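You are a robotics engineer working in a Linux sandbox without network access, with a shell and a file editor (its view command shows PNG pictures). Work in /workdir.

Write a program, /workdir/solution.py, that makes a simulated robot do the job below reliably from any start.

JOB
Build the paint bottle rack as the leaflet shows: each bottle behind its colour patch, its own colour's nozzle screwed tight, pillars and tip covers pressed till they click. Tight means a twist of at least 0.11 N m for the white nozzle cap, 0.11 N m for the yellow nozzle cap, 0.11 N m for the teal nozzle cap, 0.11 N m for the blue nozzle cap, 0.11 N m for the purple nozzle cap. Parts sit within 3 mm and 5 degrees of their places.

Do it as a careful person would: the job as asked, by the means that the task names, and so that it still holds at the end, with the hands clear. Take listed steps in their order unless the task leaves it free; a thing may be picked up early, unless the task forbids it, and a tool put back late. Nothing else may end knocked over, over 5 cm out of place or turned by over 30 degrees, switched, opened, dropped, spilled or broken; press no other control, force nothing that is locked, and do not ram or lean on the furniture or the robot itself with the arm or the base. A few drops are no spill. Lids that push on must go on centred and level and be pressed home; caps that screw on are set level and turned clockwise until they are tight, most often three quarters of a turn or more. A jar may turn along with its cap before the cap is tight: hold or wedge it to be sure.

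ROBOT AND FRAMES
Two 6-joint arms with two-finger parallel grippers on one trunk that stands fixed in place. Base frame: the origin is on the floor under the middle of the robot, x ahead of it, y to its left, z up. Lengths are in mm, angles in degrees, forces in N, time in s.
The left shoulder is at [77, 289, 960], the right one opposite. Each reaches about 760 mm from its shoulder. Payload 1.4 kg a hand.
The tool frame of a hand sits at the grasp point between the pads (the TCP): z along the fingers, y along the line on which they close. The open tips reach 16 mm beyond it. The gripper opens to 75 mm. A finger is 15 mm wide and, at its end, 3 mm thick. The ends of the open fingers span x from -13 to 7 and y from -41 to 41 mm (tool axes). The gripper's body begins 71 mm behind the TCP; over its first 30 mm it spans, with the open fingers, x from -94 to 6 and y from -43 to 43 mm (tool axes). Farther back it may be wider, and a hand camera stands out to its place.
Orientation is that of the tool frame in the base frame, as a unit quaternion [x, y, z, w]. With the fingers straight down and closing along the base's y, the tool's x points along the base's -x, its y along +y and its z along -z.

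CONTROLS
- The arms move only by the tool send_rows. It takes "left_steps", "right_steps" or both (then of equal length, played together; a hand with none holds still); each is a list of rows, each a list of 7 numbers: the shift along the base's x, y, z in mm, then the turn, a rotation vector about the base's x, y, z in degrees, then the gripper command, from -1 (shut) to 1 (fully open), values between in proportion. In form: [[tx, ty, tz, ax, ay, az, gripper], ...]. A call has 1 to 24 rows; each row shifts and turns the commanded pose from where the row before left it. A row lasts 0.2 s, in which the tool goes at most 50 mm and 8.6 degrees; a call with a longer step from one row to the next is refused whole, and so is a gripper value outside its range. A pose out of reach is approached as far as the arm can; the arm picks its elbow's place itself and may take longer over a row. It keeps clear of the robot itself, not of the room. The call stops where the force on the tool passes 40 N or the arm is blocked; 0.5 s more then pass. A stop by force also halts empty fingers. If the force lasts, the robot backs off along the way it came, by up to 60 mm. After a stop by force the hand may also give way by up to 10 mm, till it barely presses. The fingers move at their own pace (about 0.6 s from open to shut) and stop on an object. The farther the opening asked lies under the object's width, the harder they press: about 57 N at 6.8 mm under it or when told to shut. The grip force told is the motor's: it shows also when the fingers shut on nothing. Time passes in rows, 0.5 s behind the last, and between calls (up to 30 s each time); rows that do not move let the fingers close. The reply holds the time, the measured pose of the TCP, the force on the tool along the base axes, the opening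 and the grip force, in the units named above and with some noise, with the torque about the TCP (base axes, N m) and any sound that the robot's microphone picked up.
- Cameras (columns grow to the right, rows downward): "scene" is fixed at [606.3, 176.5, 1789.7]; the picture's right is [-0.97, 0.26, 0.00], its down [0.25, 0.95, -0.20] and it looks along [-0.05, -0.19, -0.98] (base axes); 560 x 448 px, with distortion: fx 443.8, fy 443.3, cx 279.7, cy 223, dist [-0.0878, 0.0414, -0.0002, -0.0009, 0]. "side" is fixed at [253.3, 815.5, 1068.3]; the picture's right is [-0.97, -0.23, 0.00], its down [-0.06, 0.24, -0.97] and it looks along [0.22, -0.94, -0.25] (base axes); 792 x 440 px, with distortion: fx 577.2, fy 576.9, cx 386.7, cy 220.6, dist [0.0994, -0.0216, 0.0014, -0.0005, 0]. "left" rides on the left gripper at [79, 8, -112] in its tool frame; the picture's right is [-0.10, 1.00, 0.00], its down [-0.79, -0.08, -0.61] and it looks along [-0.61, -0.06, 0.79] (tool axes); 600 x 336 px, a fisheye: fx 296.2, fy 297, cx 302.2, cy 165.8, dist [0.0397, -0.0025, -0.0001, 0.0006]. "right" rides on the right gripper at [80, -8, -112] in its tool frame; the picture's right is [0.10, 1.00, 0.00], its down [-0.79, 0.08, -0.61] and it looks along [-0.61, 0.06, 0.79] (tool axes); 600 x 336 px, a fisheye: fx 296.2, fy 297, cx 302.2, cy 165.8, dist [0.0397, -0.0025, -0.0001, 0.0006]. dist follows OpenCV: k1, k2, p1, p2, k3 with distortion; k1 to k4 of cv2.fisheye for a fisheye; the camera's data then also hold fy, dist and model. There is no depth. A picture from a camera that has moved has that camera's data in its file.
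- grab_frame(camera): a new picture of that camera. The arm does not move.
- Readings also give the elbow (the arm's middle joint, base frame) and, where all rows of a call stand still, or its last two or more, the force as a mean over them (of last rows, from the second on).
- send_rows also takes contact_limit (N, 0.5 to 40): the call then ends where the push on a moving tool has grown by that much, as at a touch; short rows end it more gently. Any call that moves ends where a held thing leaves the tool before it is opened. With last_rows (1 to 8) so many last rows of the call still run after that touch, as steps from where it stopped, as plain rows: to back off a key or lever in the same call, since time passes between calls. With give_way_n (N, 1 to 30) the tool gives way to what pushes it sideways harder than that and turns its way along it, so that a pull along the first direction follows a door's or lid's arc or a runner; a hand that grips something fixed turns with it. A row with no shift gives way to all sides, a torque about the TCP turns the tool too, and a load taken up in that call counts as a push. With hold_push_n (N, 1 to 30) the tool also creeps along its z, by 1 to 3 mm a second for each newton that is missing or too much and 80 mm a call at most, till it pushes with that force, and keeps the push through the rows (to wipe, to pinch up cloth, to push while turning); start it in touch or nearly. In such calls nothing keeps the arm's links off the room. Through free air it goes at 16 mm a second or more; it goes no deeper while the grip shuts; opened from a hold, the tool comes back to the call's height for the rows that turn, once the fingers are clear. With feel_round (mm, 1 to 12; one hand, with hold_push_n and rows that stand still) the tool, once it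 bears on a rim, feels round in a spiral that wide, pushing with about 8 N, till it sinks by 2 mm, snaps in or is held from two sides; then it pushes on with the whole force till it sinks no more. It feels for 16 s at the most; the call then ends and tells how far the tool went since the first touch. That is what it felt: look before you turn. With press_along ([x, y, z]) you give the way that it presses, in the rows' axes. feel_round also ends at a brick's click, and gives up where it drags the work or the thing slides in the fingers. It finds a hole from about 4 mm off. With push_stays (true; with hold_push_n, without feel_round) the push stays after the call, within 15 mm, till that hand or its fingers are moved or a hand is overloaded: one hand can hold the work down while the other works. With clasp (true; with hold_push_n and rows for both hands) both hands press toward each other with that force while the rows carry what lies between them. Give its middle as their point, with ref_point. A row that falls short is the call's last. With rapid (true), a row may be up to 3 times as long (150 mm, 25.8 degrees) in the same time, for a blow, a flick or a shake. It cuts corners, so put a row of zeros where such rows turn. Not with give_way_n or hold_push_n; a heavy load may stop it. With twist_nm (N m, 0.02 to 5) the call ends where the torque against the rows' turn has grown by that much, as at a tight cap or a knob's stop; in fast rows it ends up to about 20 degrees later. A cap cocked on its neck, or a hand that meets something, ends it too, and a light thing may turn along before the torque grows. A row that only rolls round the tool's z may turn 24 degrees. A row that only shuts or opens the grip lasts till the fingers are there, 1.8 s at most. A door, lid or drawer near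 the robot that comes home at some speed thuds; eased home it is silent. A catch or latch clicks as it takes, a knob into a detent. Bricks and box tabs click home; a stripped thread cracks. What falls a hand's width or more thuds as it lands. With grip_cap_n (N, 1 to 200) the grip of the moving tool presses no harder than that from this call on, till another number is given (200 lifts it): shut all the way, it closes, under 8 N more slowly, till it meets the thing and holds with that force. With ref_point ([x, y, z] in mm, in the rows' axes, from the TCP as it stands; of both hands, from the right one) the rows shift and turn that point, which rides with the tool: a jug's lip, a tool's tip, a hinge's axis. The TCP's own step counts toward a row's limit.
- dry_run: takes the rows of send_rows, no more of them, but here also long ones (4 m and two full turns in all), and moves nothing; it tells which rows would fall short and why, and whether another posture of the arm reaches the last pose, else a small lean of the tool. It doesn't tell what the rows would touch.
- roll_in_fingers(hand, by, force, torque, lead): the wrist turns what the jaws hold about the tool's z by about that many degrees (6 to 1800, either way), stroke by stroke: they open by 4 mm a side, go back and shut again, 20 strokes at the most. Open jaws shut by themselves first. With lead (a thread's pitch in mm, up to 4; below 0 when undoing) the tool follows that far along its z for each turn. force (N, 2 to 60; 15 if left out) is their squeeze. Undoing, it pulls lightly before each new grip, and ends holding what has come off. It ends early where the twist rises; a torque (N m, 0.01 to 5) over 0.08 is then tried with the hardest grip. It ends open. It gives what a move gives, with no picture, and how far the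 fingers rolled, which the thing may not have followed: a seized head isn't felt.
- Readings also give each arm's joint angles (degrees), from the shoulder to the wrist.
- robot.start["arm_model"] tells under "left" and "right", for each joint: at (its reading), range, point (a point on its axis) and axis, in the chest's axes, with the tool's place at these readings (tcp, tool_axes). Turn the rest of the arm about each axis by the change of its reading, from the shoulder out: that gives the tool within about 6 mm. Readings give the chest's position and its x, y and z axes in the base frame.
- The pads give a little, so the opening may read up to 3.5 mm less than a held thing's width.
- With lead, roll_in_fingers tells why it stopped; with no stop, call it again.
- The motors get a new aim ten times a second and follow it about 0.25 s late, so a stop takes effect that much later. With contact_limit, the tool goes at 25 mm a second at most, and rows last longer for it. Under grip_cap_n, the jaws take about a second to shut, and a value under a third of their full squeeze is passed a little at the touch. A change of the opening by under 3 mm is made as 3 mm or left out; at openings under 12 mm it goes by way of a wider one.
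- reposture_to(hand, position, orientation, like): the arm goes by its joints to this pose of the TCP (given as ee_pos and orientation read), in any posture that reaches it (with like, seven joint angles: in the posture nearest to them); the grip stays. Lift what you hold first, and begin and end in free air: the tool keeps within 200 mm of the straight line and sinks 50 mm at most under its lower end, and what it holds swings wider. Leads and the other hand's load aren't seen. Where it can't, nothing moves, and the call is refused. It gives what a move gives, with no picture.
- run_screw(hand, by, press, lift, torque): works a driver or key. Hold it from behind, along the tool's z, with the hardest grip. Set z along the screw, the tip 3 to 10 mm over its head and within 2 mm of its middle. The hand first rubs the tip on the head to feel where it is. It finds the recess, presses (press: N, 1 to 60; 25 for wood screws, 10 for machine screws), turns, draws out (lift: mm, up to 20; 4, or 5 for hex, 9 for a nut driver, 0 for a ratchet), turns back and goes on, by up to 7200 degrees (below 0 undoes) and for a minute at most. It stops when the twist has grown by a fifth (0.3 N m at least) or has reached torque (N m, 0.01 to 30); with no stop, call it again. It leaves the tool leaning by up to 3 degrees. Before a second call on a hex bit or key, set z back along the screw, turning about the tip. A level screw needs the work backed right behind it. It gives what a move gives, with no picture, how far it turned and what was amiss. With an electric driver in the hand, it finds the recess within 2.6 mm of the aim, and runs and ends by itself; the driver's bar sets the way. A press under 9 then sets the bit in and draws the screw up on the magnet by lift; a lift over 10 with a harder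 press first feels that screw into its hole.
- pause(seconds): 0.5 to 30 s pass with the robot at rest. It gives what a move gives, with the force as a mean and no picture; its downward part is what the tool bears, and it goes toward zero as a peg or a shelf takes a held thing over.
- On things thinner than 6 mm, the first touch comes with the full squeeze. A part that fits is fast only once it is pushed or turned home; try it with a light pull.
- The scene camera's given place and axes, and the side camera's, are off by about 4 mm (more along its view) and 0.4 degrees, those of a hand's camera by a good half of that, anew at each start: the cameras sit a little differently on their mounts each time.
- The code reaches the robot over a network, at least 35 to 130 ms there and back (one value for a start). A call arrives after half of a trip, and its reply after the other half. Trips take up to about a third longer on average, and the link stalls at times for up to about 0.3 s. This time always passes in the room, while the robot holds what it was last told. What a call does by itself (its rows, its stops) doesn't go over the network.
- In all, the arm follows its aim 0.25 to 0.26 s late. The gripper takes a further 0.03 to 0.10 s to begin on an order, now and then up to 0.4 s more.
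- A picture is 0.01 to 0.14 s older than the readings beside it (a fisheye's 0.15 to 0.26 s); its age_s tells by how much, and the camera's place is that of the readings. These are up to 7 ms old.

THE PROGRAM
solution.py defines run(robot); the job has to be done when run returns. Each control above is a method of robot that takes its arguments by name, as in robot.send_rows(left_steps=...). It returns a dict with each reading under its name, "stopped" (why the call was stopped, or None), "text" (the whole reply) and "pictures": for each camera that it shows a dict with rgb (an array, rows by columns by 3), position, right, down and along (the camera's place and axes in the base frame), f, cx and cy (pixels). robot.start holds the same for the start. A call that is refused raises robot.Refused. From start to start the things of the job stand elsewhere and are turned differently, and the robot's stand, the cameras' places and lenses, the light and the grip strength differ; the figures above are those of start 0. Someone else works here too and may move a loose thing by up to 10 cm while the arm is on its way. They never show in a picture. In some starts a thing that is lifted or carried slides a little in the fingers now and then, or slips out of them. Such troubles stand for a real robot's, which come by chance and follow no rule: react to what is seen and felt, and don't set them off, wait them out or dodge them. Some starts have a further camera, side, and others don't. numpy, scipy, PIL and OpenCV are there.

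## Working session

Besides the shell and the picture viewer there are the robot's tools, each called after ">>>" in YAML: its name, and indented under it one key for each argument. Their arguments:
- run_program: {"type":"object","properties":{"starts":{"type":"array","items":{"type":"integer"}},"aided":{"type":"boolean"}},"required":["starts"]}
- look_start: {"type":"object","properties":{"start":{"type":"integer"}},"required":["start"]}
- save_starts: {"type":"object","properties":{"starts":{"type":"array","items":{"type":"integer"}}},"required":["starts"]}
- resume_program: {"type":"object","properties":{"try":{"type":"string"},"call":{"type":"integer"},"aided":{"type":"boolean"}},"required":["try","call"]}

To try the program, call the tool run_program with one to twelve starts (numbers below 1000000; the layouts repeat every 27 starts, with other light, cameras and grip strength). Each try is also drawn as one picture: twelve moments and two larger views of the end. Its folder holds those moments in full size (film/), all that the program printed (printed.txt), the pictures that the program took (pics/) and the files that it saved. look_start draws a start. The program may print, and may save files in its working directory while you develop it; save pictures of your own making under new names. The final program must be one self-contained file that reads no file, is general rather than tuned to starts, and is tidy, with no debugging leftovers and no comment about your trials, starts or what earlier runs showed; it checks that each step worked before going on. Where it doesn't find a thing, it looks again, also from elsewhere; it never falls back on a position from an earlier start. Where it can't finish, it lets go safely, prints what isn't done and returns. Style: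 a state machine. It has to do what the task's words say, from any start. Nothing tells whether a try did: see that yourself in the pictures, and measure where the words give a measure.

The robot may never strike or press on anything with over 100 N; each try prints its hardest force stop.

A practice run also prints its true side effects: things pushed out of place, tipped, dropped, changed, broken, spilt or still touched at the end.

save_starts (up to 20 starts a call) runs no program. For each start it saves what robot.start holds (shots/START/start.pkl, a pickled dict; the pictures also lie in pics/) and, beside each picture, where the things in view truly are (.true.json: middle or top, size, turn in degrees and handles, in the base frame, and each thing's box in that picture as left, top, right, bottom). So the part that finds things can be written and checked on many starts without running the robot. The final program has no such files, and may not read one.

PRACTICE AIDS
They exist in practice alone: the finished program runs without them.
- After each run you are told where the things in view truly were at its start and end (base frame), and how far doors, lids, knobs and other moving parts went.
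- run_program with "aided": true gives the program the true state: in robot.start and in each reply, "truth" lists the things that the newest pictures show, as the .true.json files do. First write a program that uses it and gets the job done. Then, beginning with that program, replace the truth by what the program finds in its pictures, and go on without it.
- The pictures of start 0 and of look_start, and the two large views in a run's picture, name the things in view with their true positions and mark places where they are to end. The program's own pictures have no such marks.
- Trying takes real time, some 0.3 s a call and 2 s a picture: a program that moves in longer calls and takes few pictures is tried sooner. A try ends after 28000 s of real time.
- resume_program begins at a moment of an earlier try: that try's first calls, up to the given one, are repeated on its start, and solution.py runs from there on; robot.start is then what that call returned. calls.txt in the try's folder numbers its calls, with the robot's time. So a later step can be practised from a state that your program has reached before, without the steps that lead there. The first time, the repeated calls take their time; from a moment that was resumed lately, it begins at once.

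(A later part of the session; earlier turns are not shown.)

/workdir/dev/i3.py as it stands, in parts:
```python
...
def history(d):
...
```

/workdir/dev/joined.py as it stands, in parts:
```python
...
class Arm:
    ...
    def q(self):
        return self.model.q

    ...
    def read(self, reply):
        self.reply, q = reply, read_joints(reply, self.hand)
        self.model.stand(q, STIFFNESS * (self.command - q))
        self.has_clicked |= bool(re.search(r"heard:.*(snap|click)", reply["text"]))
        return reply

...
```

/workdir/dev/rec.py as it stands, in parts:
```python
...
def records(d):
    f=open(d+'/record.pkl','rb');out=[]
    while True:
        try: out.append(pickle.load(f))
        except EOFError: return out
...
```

```bash
cd /workdir; cat dev/src/j_hands.py dev/src/k_fitting.py
```

```text
FIRST_LOOKS = [(520, -30, 20, 15), (600, 0, 30, 30), (480, 0, 40, 5), (560, 60, 35, 20)]
SURVEY = {  # what to look at, from the middle of the base, and the azimuth, lean and distance of the look
    "right": [(-160, -40, 0, -5, 330), (-70, -120, 65, 12, 330), (-20, 20, 25, 35, 330), (50, -240, 45, 18, 300),
              (80, -250, 0, 8, 300), (-100, -240, -45, 12, 300), (-100, -260, 0, -8, 300), (-60, -60, -15, 22, 350)],
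    "left": [(-60, 30, -20, 15, 420), (-70, 120, -65, 12, 370), (-20, -20, -25, 35, 370), (50, 240, -45, 18, 340),
             (-100, 240, 45, 12, 340), (-100, 260, 0, -8, 340), (-60, 60, 15, 22, 390)]}


class Hands:
    """Looking, travelling, taking and setting down: what both arms do for every part."""

    def __init__(self, robot):
        self.robot, self.belief = robot, Belief()
        self.table = Table(self.belief)
        self.arms = [Arm(robot, self.belief, hand) for hand in SIDE]
        scene = robot.start["pictures"]["scene"]
        R = Rotation.from_matrix(np.transpose([scene["right"], scene["down"], scene["along"]])).as_matrix()
        self.scene_camera = Frame(self.belief, Pose(scene["position"], R), None, [3, 3, 5, 0.35, 0.35, 0.35])

    def other(self, arm):
        return self.arms[1 - self.arms.index(arm)]

    def nearest_arm(self, point):
        return self.arms[int(point[1] < 0)]

    def load(self, arm):
        """The part in an arm's hand, if any."""
        return next((thing for thing in self.table.things if thing.parent is arm.model), None)

    def travel(self, arm, goal):
        thing = self.load(arm)
        solids = self.table.obstacles(thing) + self.other(arm).solids()
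        arm.follow(route(arm, goal, max(arm.opening, arm.asked_opening), solids, thing and thing.local(thing.corners())))
        arm.settle()

    def park(self, arm):
        side = SIDE[arm.hand]
        goal = Pose([250, 410 * side, 1020], hand_rotation(25 * side, 15))
        if np.linalg.norm(arm.pose.p - goal.p) > 40:
            self.travel(arm, goal)

    def picture(self, arm):
        picture = self.robot.grab_frame(camera=arm.hand)["pictures"][arm.hand]
        hulls = map(arm.model.camera.local.inv(), hand_hulls(arm.opening + (arm.grip == -1)))
        return self.table.add_view(picture, arm.model.camera, self.other(arm).solids(), hulls)

    def look(self, arm):
        """Measure the parts in a new picture of a hand's camera; tells which of them it shows.

        A picture in which much is amiss is taken a second time before it is believed.
        """
        table = self.table
        shown, missing = table.observe(self.picture(arm))
        if table.base in missing or len(missing) > 1 + len(shown) // 3:
            table.views.pop()
            arm.settle()
            shown, missing = table.observe(self.picture(arm))
        self.follow_up(missing)
        return shown

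    def look_over_table(self):
        picture = self.robot.grab_frame(camera="scene")["pictures"]["scene"]
        view = self.table.add_view(picture, self.scene_camera, self.arms[0].solids() + self.arms[1].solids())
        self.follow_up(self.table.observe(view)[1])

    def follow_up(self, missing):
        """Note which parts the last picture lacks, and search it for the loose ones."""
        table, before = self.table, self.table.base.pose
        for thing in missing:
            thing.missed_since = thing.missed_since or table.view_count
            if thing.parent is None:
                table.search(thing, 0.62)
        if np.linalg.norm(table.base.pose.p - before.p) > 8:
            raise Trouble("the rack has moved")

    def go_to_see(self, arm, target, azimuth, lean, distance):
        self.park(self.other(arm))
        goal = viewpoint(arm, target, azimuth, lean, distance, self.table.obstacles() + self.other(arm).solids())
        arm.asked_opening = 75.0
        self.travel(arm, goal)

    def see_fingers(self, arm, view):
        """Learn from the outline of the open fingers how the camera sits on the hand."""
        match = Match([view], fingers_shape(), arm.pose, self.belief.between(arm.model, view.frame), [], True)
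        if match.support > 0.6 and arm.opening > 74:
            self.belief.update(arm.model, view.frame, 0.2 * match.information, 0.2 * match.pull)

    def survey(self):
        """Look at the table from many sides, which also teaches the errors of both arms, and find the parts."""
        table = self.table
        for arm in self.arms:
            arm.resync()
        for (x, y, azimuth, lean), arm in itertools.product(FIRST_LOOKS, self.arms[::-1]):
            if not table.base.known:
                self.go_to_see(arm, np.array([x, -SIDE[arm.hand] * y, TABLE]), -SIDE[arm.hand] * azimuth, lean, 420)
                view = self.picture(arm)
                table.find_base(view)
                table.observe(view)
        if not table.base.known:
            raise Trouble("the base is nowhere to be seen")
        for arm in self.arms[::-1]:
            for x, y, *way in SURVEY[arm.hand]:
                with contextlib.suppress(Trouble):
                    self.go_to_see(arm, table.base.pose.p + [x, y, -12], *way)
                    self.look(arm)
                    self.see_fingers(arm, table.views[-1])
            self.park(arm)
        self.look_over_table()
        table.search_all()
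        table.ground = [thing.centre[:2] for thing in table.things if thing.known]

    def find(self, thing):
        """Look for a part from one place after another, first where it was or where its like are."""
        table = self.table
        alike = [other.centre for other in table.of(thing.kind) if other.known and other.parent is None]
        centre = thing.centre if thing.seen_in else np.mean(alike or [table.base.pose.p], 0)
        targets = table.base.pose.p + np.transpose(lattice((-220, -80, 80), (-300, -170, 0, 170, 300), [-12]))
        targets = [centre] * 2 + sorted(targets, key=lambda target: np.linalg.norm(target - centre))
        if not thing.known and table.search(thing, 0.6):
            return
        for count, target in enumerate(targets):
            arm = self.nearest_arm(target)
            with contextlib.suppress(Trouble):
                azimuth = heading(target - shoulder(arm.hand)) + 25 * (-1) ** count
                self.go_to_see(arm, np.r_[target[:2], TABLE], azimuth, -5, 260)
                self.look(arm)
                if thing.missed_since is None or count and table.search(thing, 0.6 if count < 5 else 0.5):
                    return
        raise Trouble(f"the {thing} is nowhere to be seen")

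    def confirm(self, arm, thing):
        """Look at a resting part from near by; it has to be about where and as it was thought to be."""
        table, before, seen_in = self.table, thing.pose, thing.seen_in
        thing.loosen(0.7)
        self.look(arm)
        if thing.seen_in == seen_in and not thing.missed_since:
            thing.missed_since = table.view_count
            if not table.search(thing, 0.55) and table.view_count - seen_in < 3:
                thing.missed_since = None
        if thing.missed_since:
            table.lose(thing)
        elif thing.kind in (PILLAR, COVER):
            ways = table.either_way(thing, thing.pose, table.views[-1:], table.solids(thing))
            if ways[-1][0] > ways[0][0] + 0.05:
                thing.put(ways[-1][1], 1)
        if not thing.known or np.linalg.norm(before.p - thing.pose.p) > 12 or angle_between(before.R[:, 2], thing.pose.R[:, 2]) > 12:
            raise Trouble(f"the {thing} is not as it was")

    def take(self, thing, leg):
        arm, holds = leg.arm, HOLDS[thing.kind]
        hold, opening = thing.pose.inv() @ leg.take, holds.openings[leg.hold]
        self.park(self.other(arm))
        arm.asked_opening = opening
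        self.travel(arm, leg.take.shifted(HOVER * UP))
        self.confirm(arm, thing)
        goal = like(thing, hold, leg.take)
        if pose_costs(arm, goal[None], opening - 3, self.table.obstacles(thing), HOVER, 0.6, 1.5)[0] == np.inf:
            raise Trouble(f"no room to take the {thing}")
        arm.move(goal.shifted(12 * UP), step=12, rest=0)
        arm.line_up(Pose(TIP), goal @ Pose(TIP), [0.2, 0.2, 0.2], 10, 1.2)
        arm.lower(Pose(TIP), goal @ Pose(TIP))
        held, is_askew = arm.pose.inv() @ thing.pose, leg.hold >= holds.straight
        arm.set_opening(0, 15 if is_askew else holds.squeeze)
        if not (2 < arm.opening < opening - 5 if is_askew else abs(arm.opening + 1 - 2 * thing.kind.radius) < 3):
            thing.loosen(3)
            raise Trouble(f"the fingers did not close on the {thing}")
        thing.put(arm.pose @ (held if is_askew else centred(held, thing.kind, hold)), 0.7, arm.model)
        arm.weight, arm.held_width = holds.weight, arm.opening
        arm.rise(max(HOVER, holds.rise))
        self.see_load(arm)

    def see_load(self, arm):
        """Measure how a part sits in the fingers; it may have slid."""
        thing = self.load(arm)
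        if not arm.is_holding:
            raise Trouble(f"the {thing} has slipped from the fingers")
        self.look(arm)

    def let_go(self, arm, rise):
        arm.weight = 0.0
        arm.relax()
        arm.set_opening(min(arm.opening + 10, 75))
        arm.rise(rise)

    def set_down(self, arm, spots, wish):
        """Put the held part on the table, to be taken again in another way."""
        thing, table = self.load(arm), self.table
        goal = resting_place(arm, thing, spots, wish, table.obstacles(thing))
        self.travel(arm, goal.shifted(30 * UP))
        self.see_load(arm)
        goal = resting_place(arm, thing, [(goal @ thing.local)(thing.kind.middle)[:2]], goal, table.obstacles(thing))
        if thing.kind is not DECK and gaps((goal @ thing.local)(thing.corners()[None]), table.solids(thing))[0] < 8:
            raise Trouble(f"something is where the {thing} was to go")
        arm.move(goal.shifted(8 * UP), step=10, rest=0)
        arm.lower(Pose(), goal.shifted(-0.7 * UP))
        thing.put(thing.kind.settled(thing.pose), 2.5)
        self.let_go(arm, HOVER)
        self.look(arm)
        if thing.seen_in < table.view_count:
            table.lose(thing)

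    def withdraw(self, arm):
        """Take a hand up and away from whatever it touches; a part that it no longer holds is lost."""
        thing = self.load(arm)
        if thing and arm.is_holding:
            arm.relax()
            arm.rise(HOLDS[thing.kind].rise)
            return
        if thing:
            self.table.lose(thing)
        if arm.grip == -1:
            self.let_go(arm, HOVER)
        elif arm.pose.p[2] < TABLE + 160:
            arm.rise(30)


def like(thing, hold, planned):
    """The tool's pose for a hold, turned about a round part's axis so as to stay near the one planned."""
    tools = thing.pose @ spin(np.arange(0, 360, thing.kind.period or 1)) @ hold
    return tools[(tools.R * planned.R).sum((1, 2)).argmax()]


def centred(held, kind, hold):
    """A part's pose in the tool once the fingers have closed on it and squared it up."""
    grip = hold(TIP) * [0, kind is DECK, 1]
    if kind.period:
        across = held.R[:, abs(held.R[1]).argmax()]
        R = swing(across, Y * np.sign(across[1]))
    else:
        R = swing(held.R[:, 2], held.R[:, 2] * [1, 0, 1])
    held = held.turned(R, held(grip))
    return held.shifted(-held(grip)[1] * Y)
CAP_SEAT, CAP_TIGHT, CAP_LEAD = 99.5, 95.0, 3.0
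TIGHT_TWIST = 0.2
GAP = 7.0
OFFSETS = [(0, 0), (0, 0), (2.5, 0), (-2.5, 0), (0, 2), (0, -2), (4.5, 0), (-4.5, 0)]  # away from the camera, and across


class Fit:
    """How a kind of part goes in: the heights above its seat at which it first touches and below which it is in,
    the weights of its turns when lining up, and whether it clicks."""

    def __init__(self, touch, inside, weights, clicks):
        self.touch, self.inside, self.weights, self.clicks = touch, inside, weights, clicks


FITS = {PILLAR: Fit(11.5, 8.7, [0.15, 0.15, 0], True), DECK: Fit(11.8, 7.5, [0.8, 0.3, 2.8], False),
        BOTTLE: Fit(50.0, 45.0, [0.3, 0.3, 0.5], False), CAP: Fit(9.3, 5.5, [0.15, 0.15, 0], False),
        COVER: Fit(12.5, 9.0, [0.15, 0.15, 0], True)}


class Step:
    """One part to be fitted: the parts that will do, what it goes on, and where on that."""

    def __init__(self, things, parent, place):
        self.things, self.parent, self.local = things, parent, Pose(place)
        self.thing, self.is_done = things[0], False
        self.troubles, self.shunned = 0, []

    @property
    def seat(self):
        return self.parent.pose @ self.local

    @property
    def off(self):
        """The part's pose from its seat."""
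        return self.seat.inv() @ self.thing.pose


class Fitter(Hands):
    """Putting parts in their places."""

    def offer(self, arm, step):
        """Bring the held part over its seat; tells the turn about the seat's axis that suits the arm."""
        thing, holds = step.thing, HOLDS[step.thing.kind]
        spins = spin(np.arange(0, 360, thing.kind.period or 5))
        tools = step.seat @ spins @ thing.local.inv()
        costs = fitting_costs(arm, holds, tools, self.table.obstacles(thing))
        if costs.min() == np.inf:
            raise Trouble(f"the {thing} cannot be fitted as it is held")
        self.travel(arm, tools[costs.argmin()].shifted((FITS[thing.kind].touch + GAP + 12) * UP))
        return spins[costs.argmin()]

    def aim(self, arm, step, turned, offset):
        """Line the held part up just over its first touch, till a picture shows that it is."""
        thing, fit = step.thing, FITS[step.thing.kind]
        for count in range(6):
            self.see_load(arm)
            if thing.missed_since:
                raise Trouble(f"the {thing} does not show in the fingers")
            goal = (step.seat @ turned).shifted(fit.touch * UP + offset)
            if not arm.correction(thing.local, goal, fit.weights, GAP, 0.8 + 0.1 * count).any():
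                break
            if np.linalg.norm(goal.p + GAP * UP - thing.pose.p) > 7:
                arm.move((goal @ thing.local.inv()).shifted((GAP + 2) * UP), step=8, rest=0)
            arm.line_up(thing.local, goal, fit.weights, GAP, 0.55)
        return goal

    def enter(self, arm, step):
        """Lower the held part till it goes in; after a miss, try again a little aside."""
        thing, turned = step.thing, self.offer(arm, step)
        for ahead, across in OFFSETS:
            goal = self.aim(arm, step, turned, about(2, arm.azimuth) @ [ahead, across, 0])
            arm.dip(thing.local, goal, 4)
            arm.press(goal.shifted(-8 * UP) @ thing.local.inv(), thing.local.p, 3)
            self.table.base.loosen(0.5)
            step.parent.loosen(0.7)
            self.see_load(arm)
            if step.off.p[2] < FITS[thing.kind].inside and np.linalg.norm(step.off.p[:2]) < 5.5:
                return turned
            arm.relax()
            arm.move((goal @ thing.local.inv()).shifted((GAP + 2) * UP), step=6, rest=2)
        raise Trouble(f"the {thing} does not go in")

    def press_home(self, arm, step, turned):
        thing, clicks = step.thing, FITS[step.thing.kind].clicks
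        seated = step.seat @ turned @ thing.local.inv()
        if thing.kind is BOTTLE:
            arm.move(seated.shifted(3 * UP), step=8, is_free=False)
        for force in range(7, 32, 3) if clicks else (2, 4, 7):
            arm.press(seated, thing.local.p, force)
            if arm.has_clicked if clicks else step.off.p[2] < 1:
                return
        if clicks or step.off.p[2] > 3.5:
            raise Trouble(f"the {thing} does not go home")

    def fit(self, arm, step):
        """Put the held part in its place and let go of it."""
        thing, arm.has_clicked = step.thing, False
        turned = self.enter(arm, step)
        self.press_home(arm, step, turned)
        thing.put(step.seat @ turned, 2, step.parent)
        self.table.base.loosen(1.5)
        step.parent.loosen(1)
        self.let_go(arm, HOLDS[thing.kind].rise)

    def sits(self, arm, step):
        """Whether a part sits in its place; None if no picture tells, even from farther off."""
        thing = step.thing
        for azimuth in (None, 0, 30, -30):
            if azimuth is not None:
                self.go_to_see(arm, thing.centre, heading(thing.centre - shoulder(arm.hand)) + azimuth, 35, 240)
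            is_shown = thing in self.look(arm)
            if is_shown and np.linalg.norm(step.off.p) < 2.7 and angle_between(step.off.R[:, 2], UP) < 4:
                return True
        return False if is_shown or thing.missed_since else None

    def stroke(self, arm, cap, lean, start, end, force, **options):
        """Grip a cap at one azimuth and turn it toward another; tells the clockwise angle made and whether a twist ended it."""
        back = np.linspace(arm.azimuth, start, 2 + int(abs(start - arm.azimuth) / 7))[1:]
        arm.follow(arm.model.joints(stroke_tools(cap, back, lean)), rest=2)
        self.look(arm)
        arm.line_up(Pose(TIP), stroke_tools(cap, start, lean) @ Pose(TIP), [0.1, 0.1, 0.02], 0, 1.5)
        arm.set_opening(0, force)
        if abs(arm.opening + 1 - 2 * CAP.radius) > 3:
            raise Trouble(f"the fingers did not close on the {cap}")
        before = arm.azimuth
        azimuths = np.linspace(before, before + end - start, 3 + int(abs(end - start) / 7))[1:]
        is_stopped = arm.follow(arm.model.joints(stroke_tools(cap, azimuths, lean)), is_free=False, **options)
        angle = before - arm.azimuth
        cap.parent.loosen(2)
        self.table.base.loosen(0.7)
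        arm.set_opening(STROKE_OPENING)
        return angle, is_stopped

    def screw(self, step):
        """Turn a seated cap clockwise till two strokes in a row meet the twist of a tight cap, then square its bottle up."""
        cap, bottle = step.thing, step.parent
        arm, lean, azimuths = stroke_plan(self.arms, cap, self.table.obstacles(cap, bottle))
        middle = azimuths[len(azimuths) // 2]
        self.park(self.other(arm))
        arm.asked_opening = STROKE_OPENING
        self.travel(arm, stroke_tools(cap, middle, lean).shifted(25 * UP))
        self.look(arm)
        arm.move(stroke_tools(cap, middle, lean), step=8, rest=0)
        turned, stops = 0.0, 0
        while stops < 2:
            if turned > 1500:
                raise Trouble(f"the {cap} does not get tight")
            force = 24 + max(turned - 800, 0) / 40
            angle, is_stopped = self.stroke(arm, cap, lean, middle if stops else azimuths[0], azimuths[-1], force, twist_nm=TIGHT_TWIST)
            turned += angle
            stops = is_stopped * (1 + stops * (angle < 35))
            cap.put(bottle.pose @ Pose(max(cap.local.p[2] - CAP_LEAD * angle / 360, CAP_TIGHT) * UP), 0.6, bottle)
        step.local = Pose(CAP_TIGHT * UP)
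        for _ in range(2):
            self.look(arm)
            askew = wrap(heading(bottle.local.R[:, 0]), 90)
            if askew > -2.5:
                break
            self.stroke(arm, cap, lean, arm.azimuth, arm.azimuth - askew, 15)
            bottle.put(bottle.pose @ spin(-askew), 1.5, bottle.parent)
        cap.loosen(2)
        arm.rise(25)
        return arm
```

```bash
cd /workdir; cat dev/src/m_job.py dev/trace.py dev/record.py dev/replay.py dev/seg.sh dev/rec.py
```

```text
MOST_TROUBLES = 8


class Job:
    """The state machine: each state is a method that returns the next one, and any trouble leads to recover."""

    def __init__(self, robot):
        self.robot, self.hands = robot, Fitter(robot)
        self.table = table = self.hands.table
        base = table.base
        bottles, caps, covers = ({colour: table.of(kind, colour)[0] for colour in COLOURS} for kind in (BOTTLE, CAP, COVER))
        self.stages = [
            [Step(table.of(PILLAR), base, stud) for stud in STUDS[:2]],
            [Step(table.of(PILLAR), base, stud) for stud in STUDS[2:]],
            [Step([table.deck], base, PILLAR_BODY * UP)],
            [Step([bottles[colour]], base, SLOTS[colour] * Y) for colour in COLOURS],
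            [Step([caps[colour]], bottles[colour], CAP_SEAT * UP) for colour in COLOURS],
            [Step([covers[colour]], caps[colour], 30 * UP) for colour in COLOURS]]
        self.step, self.leg, self.arm = self.stages[0][0], None, self.hands.arms[0]

    def run(self, state):
        while state:
            try:
                state = state()
            except (Trouble, self.robot.Refused) as trouble:
                print(f"{state.__name__}: {trouble}")
                self.step.troubles += 1
                state = self.recover if self.step.troubles < MOST_TROUBLES + 3 else self.report

    def pending(self):
        """The steps of the first stage that is not complete."""
        return next(filter(None, ([step for step in stage if not step.is_done] for stage in self.stages)), [])

    def survey(self):
        self.hands.survey()
        for thing in self.table.things:
            if not thing.known:
                self.hands.find(thing)
        return self.choose

    def choose(self):
        """Take the easiest of the steps that are due, or go on with the part that is under way."""
        steps = sorted(self.pending(), key=lambda step: step is not self.step)
        if not steps:
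            return self.finish
        self.step, plans = steps[0], []
        self.hands.look_over_table()
        if self.table.base.missed_since:
            self.hands.find(self.table.base)
        for step in steps:
            loose = [thing for thing in step.things if thing.parent is None]
            for thing in sorted(loose, key=lambda thing: (thing is not step.thing, np.linalg.norm(thing.centre - step.seat.p))):
                if thing.missed_since is not None:
                    self.step, step.thing = step, thing
                    return self.find
                if not plans or min(plan[0].cost for plan in plans) > 4 * LEG_COST:
                    spots = self.table.free_spots(thing) if thing.kind is not DECK else []
                    leg = plan_leg(self.hands.arms, thing, step.seat, self.table.obstacles(thing), spots, step.shunned)
                    plans += [(leg, step, thing)] if leg else []
        if not plans:
            self.table.lose(self.step.thing)
            raise Trouble(f"no way to fit the {self.step.thing}")
        self.leg, self.step, self.step.thing = min(plans, key=lambda plan: plan[0].cost)
        self.arm = self.leg.arm
        return self.take

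    def find(self):
        self.hands.find(self.step.thing)
        return self.choose

    def take(self):
        self.step.shunned.append(self.leg.take)
        self.hands.take(self.step.thing, self.leg)
        return self.fit if self.leg.is_last else self.set_down

    def set_down(self):
        thing = self.step.thing
        spots = itertools.chain([self.leg.goal(thing.kind.middle)[:2]], self.table.free_spots(thing))
        self.hands.set_down(self.arm, spots, self.leg.give)
        self.step.shunned.pop()
        return self.choose

    def put_back(self):
        """Put a part down that could not be fitted or placed as planned."""
        thing = self.step.thing
        if thing.kind is DECK:
            self.hands.set_down(self.arm, [self.table.deck_rest[0].pose.p[:2]], self.leg.take)
        else:
            self.hands.set_down(self.arm, self.table.free_spots(thing), self.arm.pose)
        return self.choose

    def fit(self):
        self.hands.fit(self.arm, self.step)
        return self.check

    def check(self):
        """See that the part sits in its place; if it does not, it is a loose part again."""
        step, thing = self.step, self.step.thing
        sits = self.hands.sits(self.arm, step)
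        if not (sits or sits is None and FITS[thing.kind].clicks):
            thing.take_after(thing)
            raise Trouble(f"the {thing} does not sit in its place")
        if thing.kind is CAP and step.local.p[2] > CAP_TIGHT:
            return self.screw
        step.is_done = True
        return self.choose

    def screw(self):
        self.arm = self.hands.screw(self.step)
        return self.check

    def recover(self):
        """Get the hands free and clear, and go on from what the table shows."""
        for arm in self.hands.arms:
            self.hands.withdraw(arm)
        if self.hands.load(self.arm):
            return self.put_back
        if self.step.troubles >= MOST_TROUBLES:
            return self.finish
        if not self.table.ground:
            return self.survey
        return self.choose if self.step.is_done or self.step.thing.parent is None else self.check

    def finish(self):
        for arm in self.hands.arms:
            self.hands.park(arm)
        return self.report

    def report(self):
        undone = [str(step.thing) for stage in self.stages for step in stage if not step.is_done]
        print("Not fitted: " + ", ".join(undone) if undone else "The rack is built.")


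def run(robot):
    job = Job(robot)
    job.run(job.survey)
# development wrapper: loads the sources, logs what the program does
import os,sys,glob,time,pickle,json,traceback,types
for f in sorted(glob.glob(os.environ.get('SRC','/workdir/dev/src')+'/[a-y]*_*.py'),key=lambda f:os.path.basename(f).split('_')[0]): exec(compile(open(f).read(),f,'exec'))
cv2.setNumThreads(1)
np.set_printoptions(precision=1,suppress=True,linewidth=220)
G={'t':0,'truth':None,'n':0}
def P(*a): print('%5.0f'%G['t'],*a)
def traced(cls,name,fmt):
    fn=getattr(cls,name) if isinstance(cls,type) else cls[name]
    def w(*a,**k):
        t=time.process_time();r=fn(*a,**k);G['dt']=time.process_time()-t
        try: m=fmt(a,r)
        except Exception as e: m='(trace failed: %r)'%e
        if m: P('  ',name,m)
        return r
    w.__name__=name
    if isinstance(cls,type): setattr(cls,name,w)
    else: cls[name]=w
def desc(R):
    az=heading(R[:,1])-90;z=R[:,2];return '%d/%d'%(wrap(az),np.degrees(np.arctan2(z@toward(az),-z[2])))
def _read(a,r):
    G['t']=r['time_s'];G['n']+=1
    return [l for l in r['text'].splitlines() if not l.startswith(('left','right','chest','time_s','stops so','truth'))] or None
traced(Arm,'read',_read)
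traced(Arm,'line_up',lambda a,r:'%s'%(a[0].miss(a[1],a[2])[0]))
traced(Arm,'lower',lambda a,r:'%s'%(a[0].miss(a[1],a[2])[0]))
traced(Arm,'resync',lambda a,r:a[0].hand)
traced(Arm,'press',lambda a,r:'%s %s F%s'%(a[3],G['job'].step.off.p,np.array(a[0].reply.get(a[0].hand+'_wrist_force',0))))
traced(Arm,'set_opening',lambda a,r:'%.0f -> %s %sN'%(a[1],a[0].opening,a[0].reply[a[0].hand+'_finger_force']))
traced(Table,'search',lambda a,r:'%s %s %s %.1fs'%(a[1],r,(a[1].centre.round(),a[1].pose.R[2,2].round(1)) if r else '',G['dt']))
traced(globals(),'plan_leg',lambda a,r:'%s %s %.1fs'%(a[1],r and '%s %s %s hold%d last=%s cost %.0f to %s'%(r.arm.hand,desc(r.take.R),desc(r.give.R),r.hold,r.is_last,r.cost,r.goal.p.round()),G['dt']))
traced(globals(),'stroke_plan',lambda a,r:'%s %s %s..%s'%(r[0].hand,r[1],r[2][0],r[2][-1]))
traced(globals(),'route',lambda a,r:'%.1fs'%G['dt'] if G['dt']>3 else None)
traced(Fitter,'stroke',lambda a,r:'%.0f %s z %.1f yaw %.1f'%(r[0],r[1],a[2].local.p[2],wrap(heading(a[2].parent.local.R[:,0]),90)))
traced(Fitter,'sits',lambda a,r:'%s %s tilt %.1f'%(r,a[2].off.p,angle_between(a[2].off.R[:,2],UP)))
traced(Hands,'see_load',lambda a,r:'off %s'%(G['job'].step.off.p) if G['state']=='fit' else None)
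def short(t): return (t.colour[0] if t.colour else '')+t.kind.name[:3]
_measure=Table.measure;_Match=Match
class Match(_Match):
    def __init__(s,*a,**k):
        _Match.__init__(s,*a,**k)
        if G.get('M') is not None: G['M'].append(s)
def measure(self,thing,view,solids):
    G['M']=[];before=thing.pose;r=_measure(self,thing,view,solids);G.setdefault('log',[]).append((thing,r,G['M'],before));G['M']=None;return r
Table.measure=measure
def draw(v,name):
    im=cv2.resize((255*(v.rgb[...,::-1]/255.)**.8).astype(np.uint8),None,fx=2,fy=2,interpolation=cv2.INTER_CUBIC)
    for t,r,ms,_ in G['log']:
        for u in (ms[-1].edges[0].at+.5)*2-.5: cv2.circle(im,tuple((u*8).astype(int)),7,{True:(0,200,0),False:(0,0,255),None:(255,0,255)}[r],-1,cv2.LINE_AA,3)
    cv2.imwrite(name,im,[cv2.IMWRITE_JPEG_QUALITY,85])
_observe0=Table.observe
def observe(T,v):
    G['log']=[];t0=time.process_time();r=_observe0(T,v);dt=time.process_time()-t0
    J=G['job'];draw(v,'v%03d.jpg'%v.number);out=[];key=(J.step.thing,J.step.parent,T.base)
    for t,ok,ms,before in G['log']:
        m=ms[-1]
        if m.expected>=12 and (t in key or ok is False or (ok and len(ms)>1)): out.append('%s:%s%s%d/%d'%(short(t),{True:'',False:'NO ',None:'? '}[ok],'L'*(len(ms)>1),m.count,m.expected)+(' %s'%(m.pose.p-before.p) if t in key and ok else ''))
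    P('   #%d seen %d %s %.1fs'%(v.number,len(r[0]),' '.join(out),dt));G['log']=[]
    return r
Table.observe=observe
class _Pickler(pickle.Pickler):
    def persistent_id(s,o):
        if isinstance(o,Kind): return ('kind',o.name)
        if isinstance(o,View): return ('view',)
        if o is G['robot']: return ('robot',)
        if isinstance(o,type) and globals().get(o.__name__) is o: return ('class',o.__name__)
    def reducer_override(s,o):
        if globals().get(type(o).__name__) is type(o): return (object.__new__,(type(o),),o.__dict__)
        return NotImplemented
class _Unpickler(pickle.Unpickler):
    def persistent_load(s,p): return {'kind':lambda:globals()[p[1].upper()],'view':lambda:None,'robot':lambda:G['robot'],'class':lambda:globals()[p[1]]}[p[0]]()
def checkpoint(J):
    n=getattr(G['robot'],'n',0)
    try: _Pickler(open('ck%04d.pkl'%n,'wb')).dump(J)
    except Exception as e: P('checkpoint failed',repr(e))
    return n
def restore(path,robot):
    G['robot']=robot;J=_Unpickler(open(path,'rb')).load();J.table.views=[];G['job']=J;return J
def state(name):
    fn=getattr(Job,name)
    def w(self):
        G['job']=self;G['state']=name
        P(name.upper(),self.step.thing,'cpu %.0f'%time.process_time(),'ck%d'%checkpoint(self) if name in('choose','screw') else '')
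        try: return fn(self)
        except Trouble:
            P('TROUBLE at',' < '.join('%s:%d'%(f.name,f.lineno) for f in traceback.extract_tb(sys.exc_info()[2])[:0:-1] if f.name!='w'));raise
    w.__name__=name;setattr(Job,name,w)
for n in [n for n,f in vars(Job).items() if callable(f) and n not in('__init__','run','pending')]: state(n)
def start(robot,until=None,ck=None,first='choose'):
    sys.stdout=open('log.txt','w',1);G['robot']=robot
    try:
        J=restore(ck,robot) if ck else Job(robot)
        if until: J.stages=J.stages[:until]
        J.run(getattr(J,first) if ck else J.survey)
        checkpoint(J)
    except Exception: traceback.print_exc(file=sys.stdout)
    P('END cpu %.0f'%time.process_time())
# records every call and reply (pictures without pixels: these lie in pics/), and a snapshot of the sources
import pickle,shutil,glob,os
def _bare(r):
    r=dict(r)
    if 'pictures' in r: r['pictures']={k:{a:b for a,b in v.items() if a!='rgb'} for k,v in r['pictures'].items()}
    return r
class Recorder:
    def __init__(s,robot):
        s.robot,s.Refused,s.start,s.n=robot,robot.Refused,robot.start,0
        s.f=open('record.pkl','wb');s.put('start',{},_bare(s.start))
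        open('src.py','w').write('\n\n'.join(open(f).read() for f in sorted(glob.glob(os.environ.get('SRC','/workdir/dev/src')+'/[a-y]*_*.py'),key=lambda f:os.path.basename(f).split('_')[0])))
    def put(s,*a): pickle.dump(a,s.f);s.f.flush()
    def __getattr__(s,name):
        def call(**k):
            try: r=getattr(s.robot,name)(**k)
            except s.Refused as e: s.put(name,k,str(e));raise
            s.n+=1;s.put(name,k,_bare(r));return r
        return call
# replays a recorded run against the sources given by SRC, from a checkpoint
import sys,os,glob,pickle
sys.path.insert(0,'/workdir/dev');from rec import records
exec(open('/workdir/dev/trace.py').read())
class Done(BaseException): pass
class Refused(Exception): pass
class Replay:
    def __init__(s,run,n=0,until=1e9):
        s.d='/workdir/runs/'+run;s.R=records(s.d);s.n=n;s.Refused=Refused;s.until=until
        F=sorted(glob.glob(s.d+'/pics/*.png'),key=lambda f:int(f.split('/')[-1].split('_')[0]));F=iter([f for f in F if not f.split('/')[-1].startswith('000_')])
        s.files={i:next(F) for i,r in enumerate(s.R) if r[0]=='grab_frame'};s.start=s.R[0][2]
        s.i=[i for i,r in enumerate(s.R) if not isinstance(r[2],str)][n]
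    def reply(s,i):
        name,k,r=s.R[i]
        if name=='grab_frame': r=dict(r,pictures={k['camera']:dict(r['pictures'][k['camera']],rgb=cv2.imread(s.files[i])[...,::-1])})
        return r
    def __getattr__(s,name):
        def call(**k):
            s.i+=1
            if s.i>=len(s.R) or G['t']>s.until: raise Done
            if s.R[s.i][0]!=name: print('DIVERGED',s.i,name,s.R[s.i][0]);raise Done
            if isinstance(s.R[s.i][2],str): raise Refused(s.R[s.i][2])
            s.n+=1;return s.reply(s.i)
        return call
def ck_before(run,t):
    best=None
    for l in open('/workdir/runs/%s/log.txt'%run):
        w=l.split()
        if w and w[-1].startswith('ck') and w[-1][2:].isdigit() and float(w[0])<=t: best=int(w[-1][2:]),w[1].lower()
    return best
def play(run,t0,t1):
    global draw,checkpoint
    draw=lambda *a:0;checkpoint=lambda J:0
    c=ck_before(run,t0);r=Replay(run,c[0] if c else 0,t1);G['robot']=r;G['t']=0
    J=restore(r.d+'/ck%04d.pkl'%c[0],r) if c else Job(r)
    try: J.run(getattr(J,c[1]) if c else J.survey)
    except Done: pass
    return J
#!/bin/bash
# seg.sh RUN t0 t1 [width]
awk -v a=$2 -v b=$3 '{if($1+0==$1&&$1!="")t=$1} t>=a&&t<=b' /workdir/runs/$1/log.txt | grep -v 'RECOVER' | sed 's/  */ /g; s/ [0-9.]*s$//; s/\[ /[/g' | cut -c1-${4:-150}
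# python dev/rec.py RUN t0 t1 : the calls between two times
import sys,pickle,numpy as np
np.set_printoptions(precision=1,suppress=True,linewidth=200)
def records(d):
    f=open(d+'/record.pkl','rb');out=[]
    while True:
        try: out.append(pickle.load(f))
        except EOFError: return out
if __name__=='__main__':
    R=records('runs/'+sys.argv[1]);t=0;hand='left'
    for n,(name,k,r) in enumerate(R):
        if isinstance(r,str): print(n,name,'REFUSED',r[:150]) if float(sys.argv[2])<=t<=float(sys.argv[3]) else 0;continue
        t=r.get('time_s',t)
        hand='left' if 'left_steps' in k else 'right' if 'right_steps' in k else k.get('hand',hand)
        if float(sys.argv[2])<=t<=float(sys.argv[3]):
            if name=='grab_frame': print(n,'pic',k['camera']);continue
            rows=np.array(k.get(hand+'_steps',np.zeros((0,7))))
            print(n,'%.0f'%t,name[:4],hand[0],len(rows),rows[:,:6].sum(0),'pos',np.array(r[hand+'_ee_pos']),'q',np.array(r[hand+'_joint angles'])[[0,1,3,4,5,6]],'F',np.array(r[hand+'_wrist_force']).round(),*( ['M',r[hand+'_moment']] if len(sys.argv)>4 else []),r['stopped'] and r['stopped'][:50] or '')
```

```bash
cd /workdir; cat dev/i3.py; cat dev/i8.py; ls runs | tail -12
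```

```text
import sys,glob;sys.path.insert(0,'/workdir/dev');from rec import *
exec(open('/workdir/dev/joined.py').read())
np.set_printoptions(precision=2,suppress=True,linewidth=220)
def meas(r,h): return Pose(r[h+'_ee_pos'],Rotation.from_quat(r[h+'_orientation']).as_matrix())
def history(d):
    R=records(d);cmd={h:meas(R[0][2],h) for h in SIDE};out=[]
    for n,(name,k,r) in enumerate(R):
        if isinstance(r,str) or name in('grab_frame','start'): continue
        h=None
        if name=='reposture_to': h=k['hand'];cmd[h]=Pose(k['position'],Rotation.from_quat(k['orientation']).as_matrix())
        if name=='send_rows':
            h='left' if 'left_steps' in k else 'right'
            for row in np.array(k[h+'_steps']): cmd[h]=cmd[h].nudged(row)
            if r['stopped']: cmd[h]=meas(r,h)
        for g in SIDE:
            q=read_joints(r,g);J=jacobian(g,q)
            w=np.r_[r.get(g+'_mean force',r[g+'_wrist_force']),r[g+'_moment']]
            tau=np.degrees(J[:3].T@w[:3])/1000+J[3:].T@w[3:]
            out.append(dict(n=n,t=r['time_s'],name=name,hand=g,active=h==g,q=q,dq=inverse(g,cmd[g])-q,lag=-tau/STIFFNESS,cmd=cmd[g],stop=r['stopped'],text=r['text']))
    return out
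if __name__=='__main__':
    for e in history('runs/'+sys.argv[1]):
        if e['hand']==sys.argv[2] and float(sys.argv[3])<=e['t']<=float(sys.argv[4]) and (e['active'] or len(sys.argv)>5): print(e['n'],'%.0f'%e['t'],e['name'][:4],e['q'][:4].round(1),'dq',e['dq'][:4],'from force',e['lag'][:4])
import pickle,sys;exec(open('/workdir/dev/joined.py').read());np.set_printoptions(precision=1,suppress=True,linewidth=220)
H=pickle.load(open('/tmp/H.pkl','rb'))
im=np.full((1000,1400,3),255,np.uint8);col=[(0,0,0),(0,0,255),(0,160,0),(255,0,0),(200,0,200),(0,170,220)]
for row,(s,hand) in enumerate([('27','right'),('27','left'),('36','right'),('53','right'),('33','right')]):
    E=[e for e in H[s] if e['hand']==hand];y0=100+200*row
    cv2.line(im,(0,y0),(1400,y0),(180,180,180));cv2.putText(im,s+hand,(0,y0-80),0,.5,(0,0,0))
    for k in(-2,2): cv2.line(im,(0,y0+30*k),(1400,y0+30*k),(225,225,225))
    for e in E:
        x=int(e['t']/2.1)
        if e['name']=='reposture_to' and e['active']: cv2.line(im,(x,y0-90),(x,y0+90),(200,200,120))
    for e in E:
        if e['active'] and abs(e['dq'][3])<3:
            for j in (2,4,5): cv2.circle(im,(int(e['t']/2.1),int(y0-30*np.clip(e['dq'][j],-3,3))),1,col[j],-1)
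cv2.imwrite('dev/v/m.png',im)
029_start1
029_start2
029_start3
030_start1
031_start27
031_start31
031_start33
031_start36
031_start39
031_start41
031_start50
031_start53
```

```bash
cd /workdir; cat > dev/j1.py <<'E'
import sys;sys.argv=sys.argv[:1]+sys.argv[1:]
exec(open('/workdir/dev/i3.py').read().split("if __name__")[0])
H=history('runs/'+sys.argv[1]);last=None
for e in H:
    if e['hand']==sys.argv[2] and float(sys.argv[3])<=e['t']<=float(sys.argv[4]):
        d=e['dq']-e['lag']
        if last is None or abs(d-last)[[0,1,2]].max()>0.3 or e['active']:
            print(e['n'],'%.0f'%e['t'],e['name'][:4],'A' if e['active'] else '-',e['q'].round(0),'dq',e['dq'].round(1),'diff',d.round(1));last=d
E
python dev/j1.py 031_start27 right 2060 2230 | cut -c1-170 | head -70
```

```text
1462 2062 send - [-29. -15. 107.  72.  91.  -2.] dq [-0.7  0.  -0.8  1.1 -1.  -1.3] diff [-0.6  0.1 -0.9 -0.1 -1.3 -1. ]
1489 2099 repo - [-29. -15. 107.  73.  91.  -2.] dq [-0.6  0.1 -0.7  1.1 -1.  -1.3] diff [-0.6  0.2 -0.5  2.2 -1.1 -1.4]
1490 2100 send - [-29. -15. 107.  73.  91.  -2.] dq [-0.6  0.1 -0.7  1.1 -1.  -1.3] diff [-0.6  0.  -0.8  0.6 -1.1 -1.2]
1510 2141 send A [ 6. 79. 36.  9. 86. -2.] dq [-0.4  1.4 -2.2 -0.  -1.6 -1.3] diff [-0.3  2.  -0.7 11.6 -2.4 -0.4]
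1514 2145 send A [ 5. 84. 34.  7. 86. -2.] dq [-0.5  1.1 -1.9 -0.3 -1.9 -1.4] diff [-0.1  1.8 -0.2 11.9 -3.3 -0.6]
1515 2146 send A [ 5. 84. 34.  5. 85. -2.] dq [-0.3 -0.1  0.5 -1.1 -1.5 -0.6] diff [-0.5 -0.2  1.1  4.5 -1.7 -0.8]
1516 2147 send A [ 5. 85. 33.  5. 85. -2.] dq [-0.3  0.1  0.6  0.3 -1.6 -0.5] diff [-0.1  0.7  2.1 11.9 -2.4 -0.2]
1517 2148 send A [ 5. 85. 33.  6. 85. -2.] dq [-0.3 -1.8 -0.1  1.1 -1.4 -0.5] diff [-0.4 -1.1  0.2  1.4 -1.  -0.9]
1518 2149 send A [ 5. 87. 31.  6. 85. -2.] dq [-0.3  0.2  1.8  0.  -0.6 -0.5] diff [-0.7 -0.1  2.2  4.6 -0.3 -1. ]
1519 2150 send A [ 5. 88. 30.  6. 85. -2.] dq [-0.2  0.5  0.7  0.2 -0.5 -0.5] diff [-0.4  0.1  0.9  4.1 -0.8 -0.7]
1520 2152 send A [ 5. 88. 30.  6. 86. -2.] dq [-0.2  0.5  0.7  0.3 -0.6 -0.5] diff [-0.2  0.   0.8  4.  -1.1 -0.6]
1521 2154 send A [ 5. 82. 32.  9. 85. -2.] dq [-0.1 -2.6  1.5  1.3 -0.4 -0.5] diff [-0.3 -2.4  0.6 -7.5  0.6 -1. ]
1523 2161 send A [59. 56. 65.  9. 91.  2.] dq [-0.2  0.1 -1.5 -0.9 -0.5 -0.3] diff [-0.2  1.2  0.6 10.7 -0.7 -0.8]
1524 2162 send A [59. 69. 57.  2. 90.  2.] dq [-0.1  0.4 -0.6 -0.7 -0.3 -0.3] diff [-0.   0.8  0.8  8.2 -0.7 -0.8]
1527 2164 send A [59. 71. 57. -0. 90.  2.] dq [-0.2  1.  -1.  -0.6 -1.5 -1.3] diff [ 0.3  1.2  0.2  7.1 -2.3 -0.7]
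1528 2166 send A [59. 72. 57. -1. 90.  2.] dq [-0.2  1.2 -0.1  0.6 -0.7 -0.7] diff [-0.5  0.7  0.   2.8 -0.2 -0.9]
1529 2167 send A [59. 72. 57. -1. 91.  2.] dq [-0.2  1.1 -0.1  0.3 -0.6 -0.6] diff [ 0.1  0.7  0.3  3.8 -1.4 -0.5]
1530 2168 send A [59. 72. 57. -1. 91.  2.] dq [-0.2  1.1 -0.1  0.3 -0.6 -0.6] diff [-0.3  0.1 -0.1  2.3 -0.7 -0.6]
1531 2170 send A [59. 72. 57. -1. 91.  2.] dq [-0.3  1.  -0.1  0.3 -0.6 -0.6] diff [-0.5  0.1 -0.1  2.4 -0.4 -0.7]
1532 2170 send A [59. 72. 57. -1. 91.  2.] dq [-0.2 -0.3 -0.2  0.5 -0.6 -0.6] diff [-0.3 -1.  -1.4 -5.5 -0.5 -0.7]
1533 2171 send A [59. 72. 57. -1. 90.  2.] dq [-0.2 -0.3 -0.3  0.6 -0.6 -0.6] diff [ 0.1 -0.7 -0.9 -2.3 -1.3 -0.7]
1534 2173 send A [59. 67. 58.  3. 90.  2.] dq [-0.3 -1.9 -0.4  2.3 -0.6 -0.6] diff [-0.2 -1.7 -1.7 -6.6 -0.8 -0.4]
1537 2180 send A [-29. -14. 108.  71.  92.  -1.] dq [-1.4 -0.9 -1.7  2.4 -2.  -2.5] diff [-1.3 -0.4 -1.1  2.2 -2.4 -1.8]
1538 2180 send A [-29. -15. 108.  72.  91.  -1.] dq [-1.3 -0.8 -1.7  1.9 -1.8 -2.2] diff [-1.2 -0.4 -1.1  2.1 -2.8 -1.4]
1556 2207 send - [-29. -15. 107.  72.  91.  -1.] dq [-1.2 -0.7 -1.2  1.7 -1.7 -2.2] diff [-1.2 -0.4 -0.7  2.  -1.8 -1.8]
1558 2209 send - [-29. -15. 107.  72.  91.  -1.] dq [-1.2 -0.7 -1.2  1.7 -1.7 -2.2] diff [-1.2 -0.5 -1.1  0.6 -2.  -1.6]
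1567 2217 send - [-29. -15. 107.  72.  91.  -1.] dq [-1.2 -0.7 -1.1  1.8 -1.7 -2.1] diff [-1.1 -0.4 -0.6  2.4 -2.3 -1.6]
1568 2218 send - [-29. -15. 107.  72.  91.  -1.] dq [-1.2 -0.7 -1.1  1.8 -1.7 -2.1] diff [-1.  -0.6 -1.1  0.4 -2.9 -1.5]
1572 2222 send - [-29. -15. 107.  72.  91.  -1.] dq [-1.2 -0.6 -1.1  1.7 -1.7 -2.1] diff [-1.3 -0.6 -1.1  1.  -1.  -1.8]
1578 2228 send - [-29. -15. 107.  72.  91.  -1.] dq [-1.2 -0.7 -1.   1.7 -1.7 -2.1] diff [-1.2 -0.3 -0.8 -0.1 -1.5 -1.8]
```

```bash
cd /workdir; cat > dev/j2.py <<'E'
import sys,pickle,glob
exec(open('/workdir/dev/i3.py').read().split("if __name__")[0])
rows=[]
for d in sorted(glob.glob('runs/031_*')):
    R=records(d);prev=None;k_=0;hand=None
    for name,k,r in R:
        if isinstance(r,str) or name=='grab_frame': continue
        if name=='send_rows': hand='left' if 'left_steps' in k else 'right';k_=0
        if name=='reposture_to': hand=k['hand'];k_=0
        if name=='pause' and hand:
            k_+=1;q=np.array(r[hand+'_joint angles'])[[0,1,3,4,5,6]]
            rows.append([k_,q[1],q[2],q[3],np.linalg.norm(np.subtract(r[hand+'_ee_pos'],prev[hand+'_ee_pos'])),*abs(q-np.array(prev[hand+'_joint angles'])[[0,1,3,4,5,6]])])
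        prev=r
A=np.array(rows)
for lo,hi in ((20,35),(35,45),(45,60),(60,80),(80,110),(110,180)):
    for k in (1,2,3,4):
        B=A[(A[:,0]==k)&(A[:,2]>=lo)&(A[:,2]<hi)]
        if len(B): print(lo,hi,k,len(B),'shift pct',np.percentile(B[:,4],[50,90,100]).round(1),'dq90',np.percentile(B[:,5:],90,axis=0).round(2))
E
python dev/j2.py
```

```text
20 35 1 20 shift pct [0.4 4.  8.3] dq90 [0.1  0.42 0.5  0.35 0.   0.2 ]
20 35 2 17 shift pct [0.1 2.7 3.2] dq90 [0.   0.04 0.44 0.1  0.   0.  ]
20 35 3 10 shift pct [0.1 0.1 0.2] dq90 [0.01 0.01 0.1  0.   0.   0.01]
20 35 4 4 shift pct [0.1 0.2 0.2] dq90 [0.   0.1  0.07 0.   0.   0.  ]
35 45 1 74 shift pct [ 0.3  3.1 25.4] dq90 [0.07 0.1  0.5  0.3  0.1  0.2 ]
35 45 2 53 shift pct [0.1 0.2 0.2] dq90 [0. 0. 0. 0. 0. 0.]
35 45 3 11 shift pct [0.1 0.3 0.3] dq90 [0.  0.1 0.1 0.  0.1 0. ]
45 60 1 104 shift pct [0.4 1.3 5.7] dq90 [0.  0.1 0.2 0.3 0.1 0.2]
45 60 2 75 shift pct [0.1 0.2 2.2] dq90 [0.  0.1 0.1 0.  0.  0. ]
45 60 3 22 shift pct [0.1 0.2 1.1] dq90 [0.   0.09 0.1  0.   0.   0.  ]
45 60 4 1 shift pct [0.1 0.1 0.1] dq90 [0.  0.1 0.  0.  0.  0. ]
60 80 1 158 shift pct [0.3 1.1 3.9] dq90 [0.03 0.1  0.1  0.2  0.1  0.3 ]
60 80 2 119 shift pct [0.1 0.2 0.5] dq90 [0.  0.  0.1 0.  0.  0. ]
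60 80 3 6 shift pct [0.2 0.2 0.2] dq90 [0.05 0.05 0.05 0.   0.05 0.  ]
80 110 1 499 shift pct [0.3 1.  3.6] dq90 [0.1 0.1 0.1 0.2 0.1 0.2]
80 110 2 242 shift pct [0.1 0.2 0.3] dq90 [0.  0.1 0.1 0.  0.  0. ]
80 110 3 14 shift pct [0.1 0.3 0.3] dq90 [0.07 0.   0.1  0.   0.07 0.  ]
110 180 1 125 shift pct [0.5 0.9 1.8] dq90 [0.1 0.1 0.1 0.3 0.1 0.2]
110 180 2 78 shift pct [0.1 0.2 0.3] dq90 [0.  0.  0.1 0.  0.  0. ]
110 180 3 1 shift pct [0.1 0.1 0.1] dq90 [0. 0. 0. 0. 0. 0.]
```

```bash
cd /workdir; for s in 27 33 36 53; do echo == $s; grep -B1 -E '^(take|fit|choose|set_down|put_back|check|screw|find|recover|survey|finish): ' runs/031_start$s/log.txt | grep -v '^--' | paste - - | sed 's/TROUBLE at//; s/  */ /g' | awk -F'\t' '{split($1,a," "); print a[1], $2}' | cut -c1-90; done
```

```text
== 27
365 fit: the pillar does not go in
810 fit: the blue bottle cannot be fitted as it is held
902 fit: the purple bottle cannot be fitted as it is held
1155 fit: the white cap does not go in
1641 take: the white cap is not as it was
1852 take: the fingers did not close on the teal cap
1883 take: the teal cap is not as it was
2376 take: the fingers did not close on the white cover
2386 take: the white cover is not as it was
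2630 fit: stopped in row 5 (right hand): the arm was blocked; the commanded pose is now th
2701 take: the purple cover is not as it was
== 33
1314 fit: the yellow cap does not go in
2071 take: the white cover is not as it was
2228 take: the purple cover is not as it was
2279 choose: no way to fit the yellow cover
2279 choose: no way to fit the yellow cover
2279 choose: no way to fit the yellow cover
2279 choose: no way to fit the yellow cover
2279 choose: no way to fit the yellow cover
2279 choose: no way to fit the yellow cover
2279 choose: no way to fit the yellow cover
2279 choose: no way to fit the yellow cover
== 36
190 take: the pillar is not as it was
326 take: the pillar is not as it was
358 take: the pillar is not as it was
477 take: the pillar is not as it was
498 take: the pillar is not as it was
519 take: the pillar is not as it was
1068 fit: the purple bottle does not go in
1472 take: the fingers did not close on the yellow cap
1477 recover: stopped in row 5 (right hand): the force on the tool passed its limit at 40 
1485 take: the yellow cap is not as it was
2501 fit: stopped in row 5 (left hand): the arm was blocked; the commanded pose is now the
2674 fit: the teal cover does not go home
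2752 take: the purple cover is not as it was
2841 fit: the purple cover does not go home
2849 put_back: no place to set the purple cover down
2851 put_back: no place to set the purple cover down
2854 put_back: no place to set the purple cover down
2856 put_back: no place to set the purple cover down
2859 put_back: no place to set the purple cover down
2861 put_back: no place to set the purple cover down
2863 put_back: no place to set the purple cover down
2866 put_back: no place to set the purple cover down
2870 put_back: no place to set the purple cover down
== 53
182 take: the pillar is not as it was
204 take: the pillar is not as it was
328 take: the pillar is not as it was
356 take: the pillar is not as it was
390 take: the pillar is not as it was
426 take: the pillar is not as it was
455 take: the pillar is not as it was
626 take: the pillar is not as it was
708 fit: stopped in row 4 (right hand): the arm was blocked; the commanded pose is now the
848 fit: the white bottle does not go home
1158 fit: stopped in row 5 (right hand): the arm was blocked; the commanded pose is now th
1338 take: stopped in row 2 (right hand): the force on the tool passed its limit at 40 N (
1340 recover: stopped in row 5 (right hand): the force on the tool passed its limit at 40 
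1352 take: the teal cap is not as it was
2250 fit: stopped in row 5 (right hand): the arm was blocked; the commanded pose is now th
2328 fit: stopped in row 5 (left hand): the arm was blocked; the commanded pose is now the
2342 put_back: stopped in row 21 (left hand): the arm was blocked; the commanded pose is n
2535 find: the teal cover is nowhere to be seen
2711 find: the teal cover is nowhere to be seen
2892 find: the teal cover is nowhere to be seen
3079 find: the teal cover is nowhere to be seen
3266 find: the teal cover is nowhere to be seen
```

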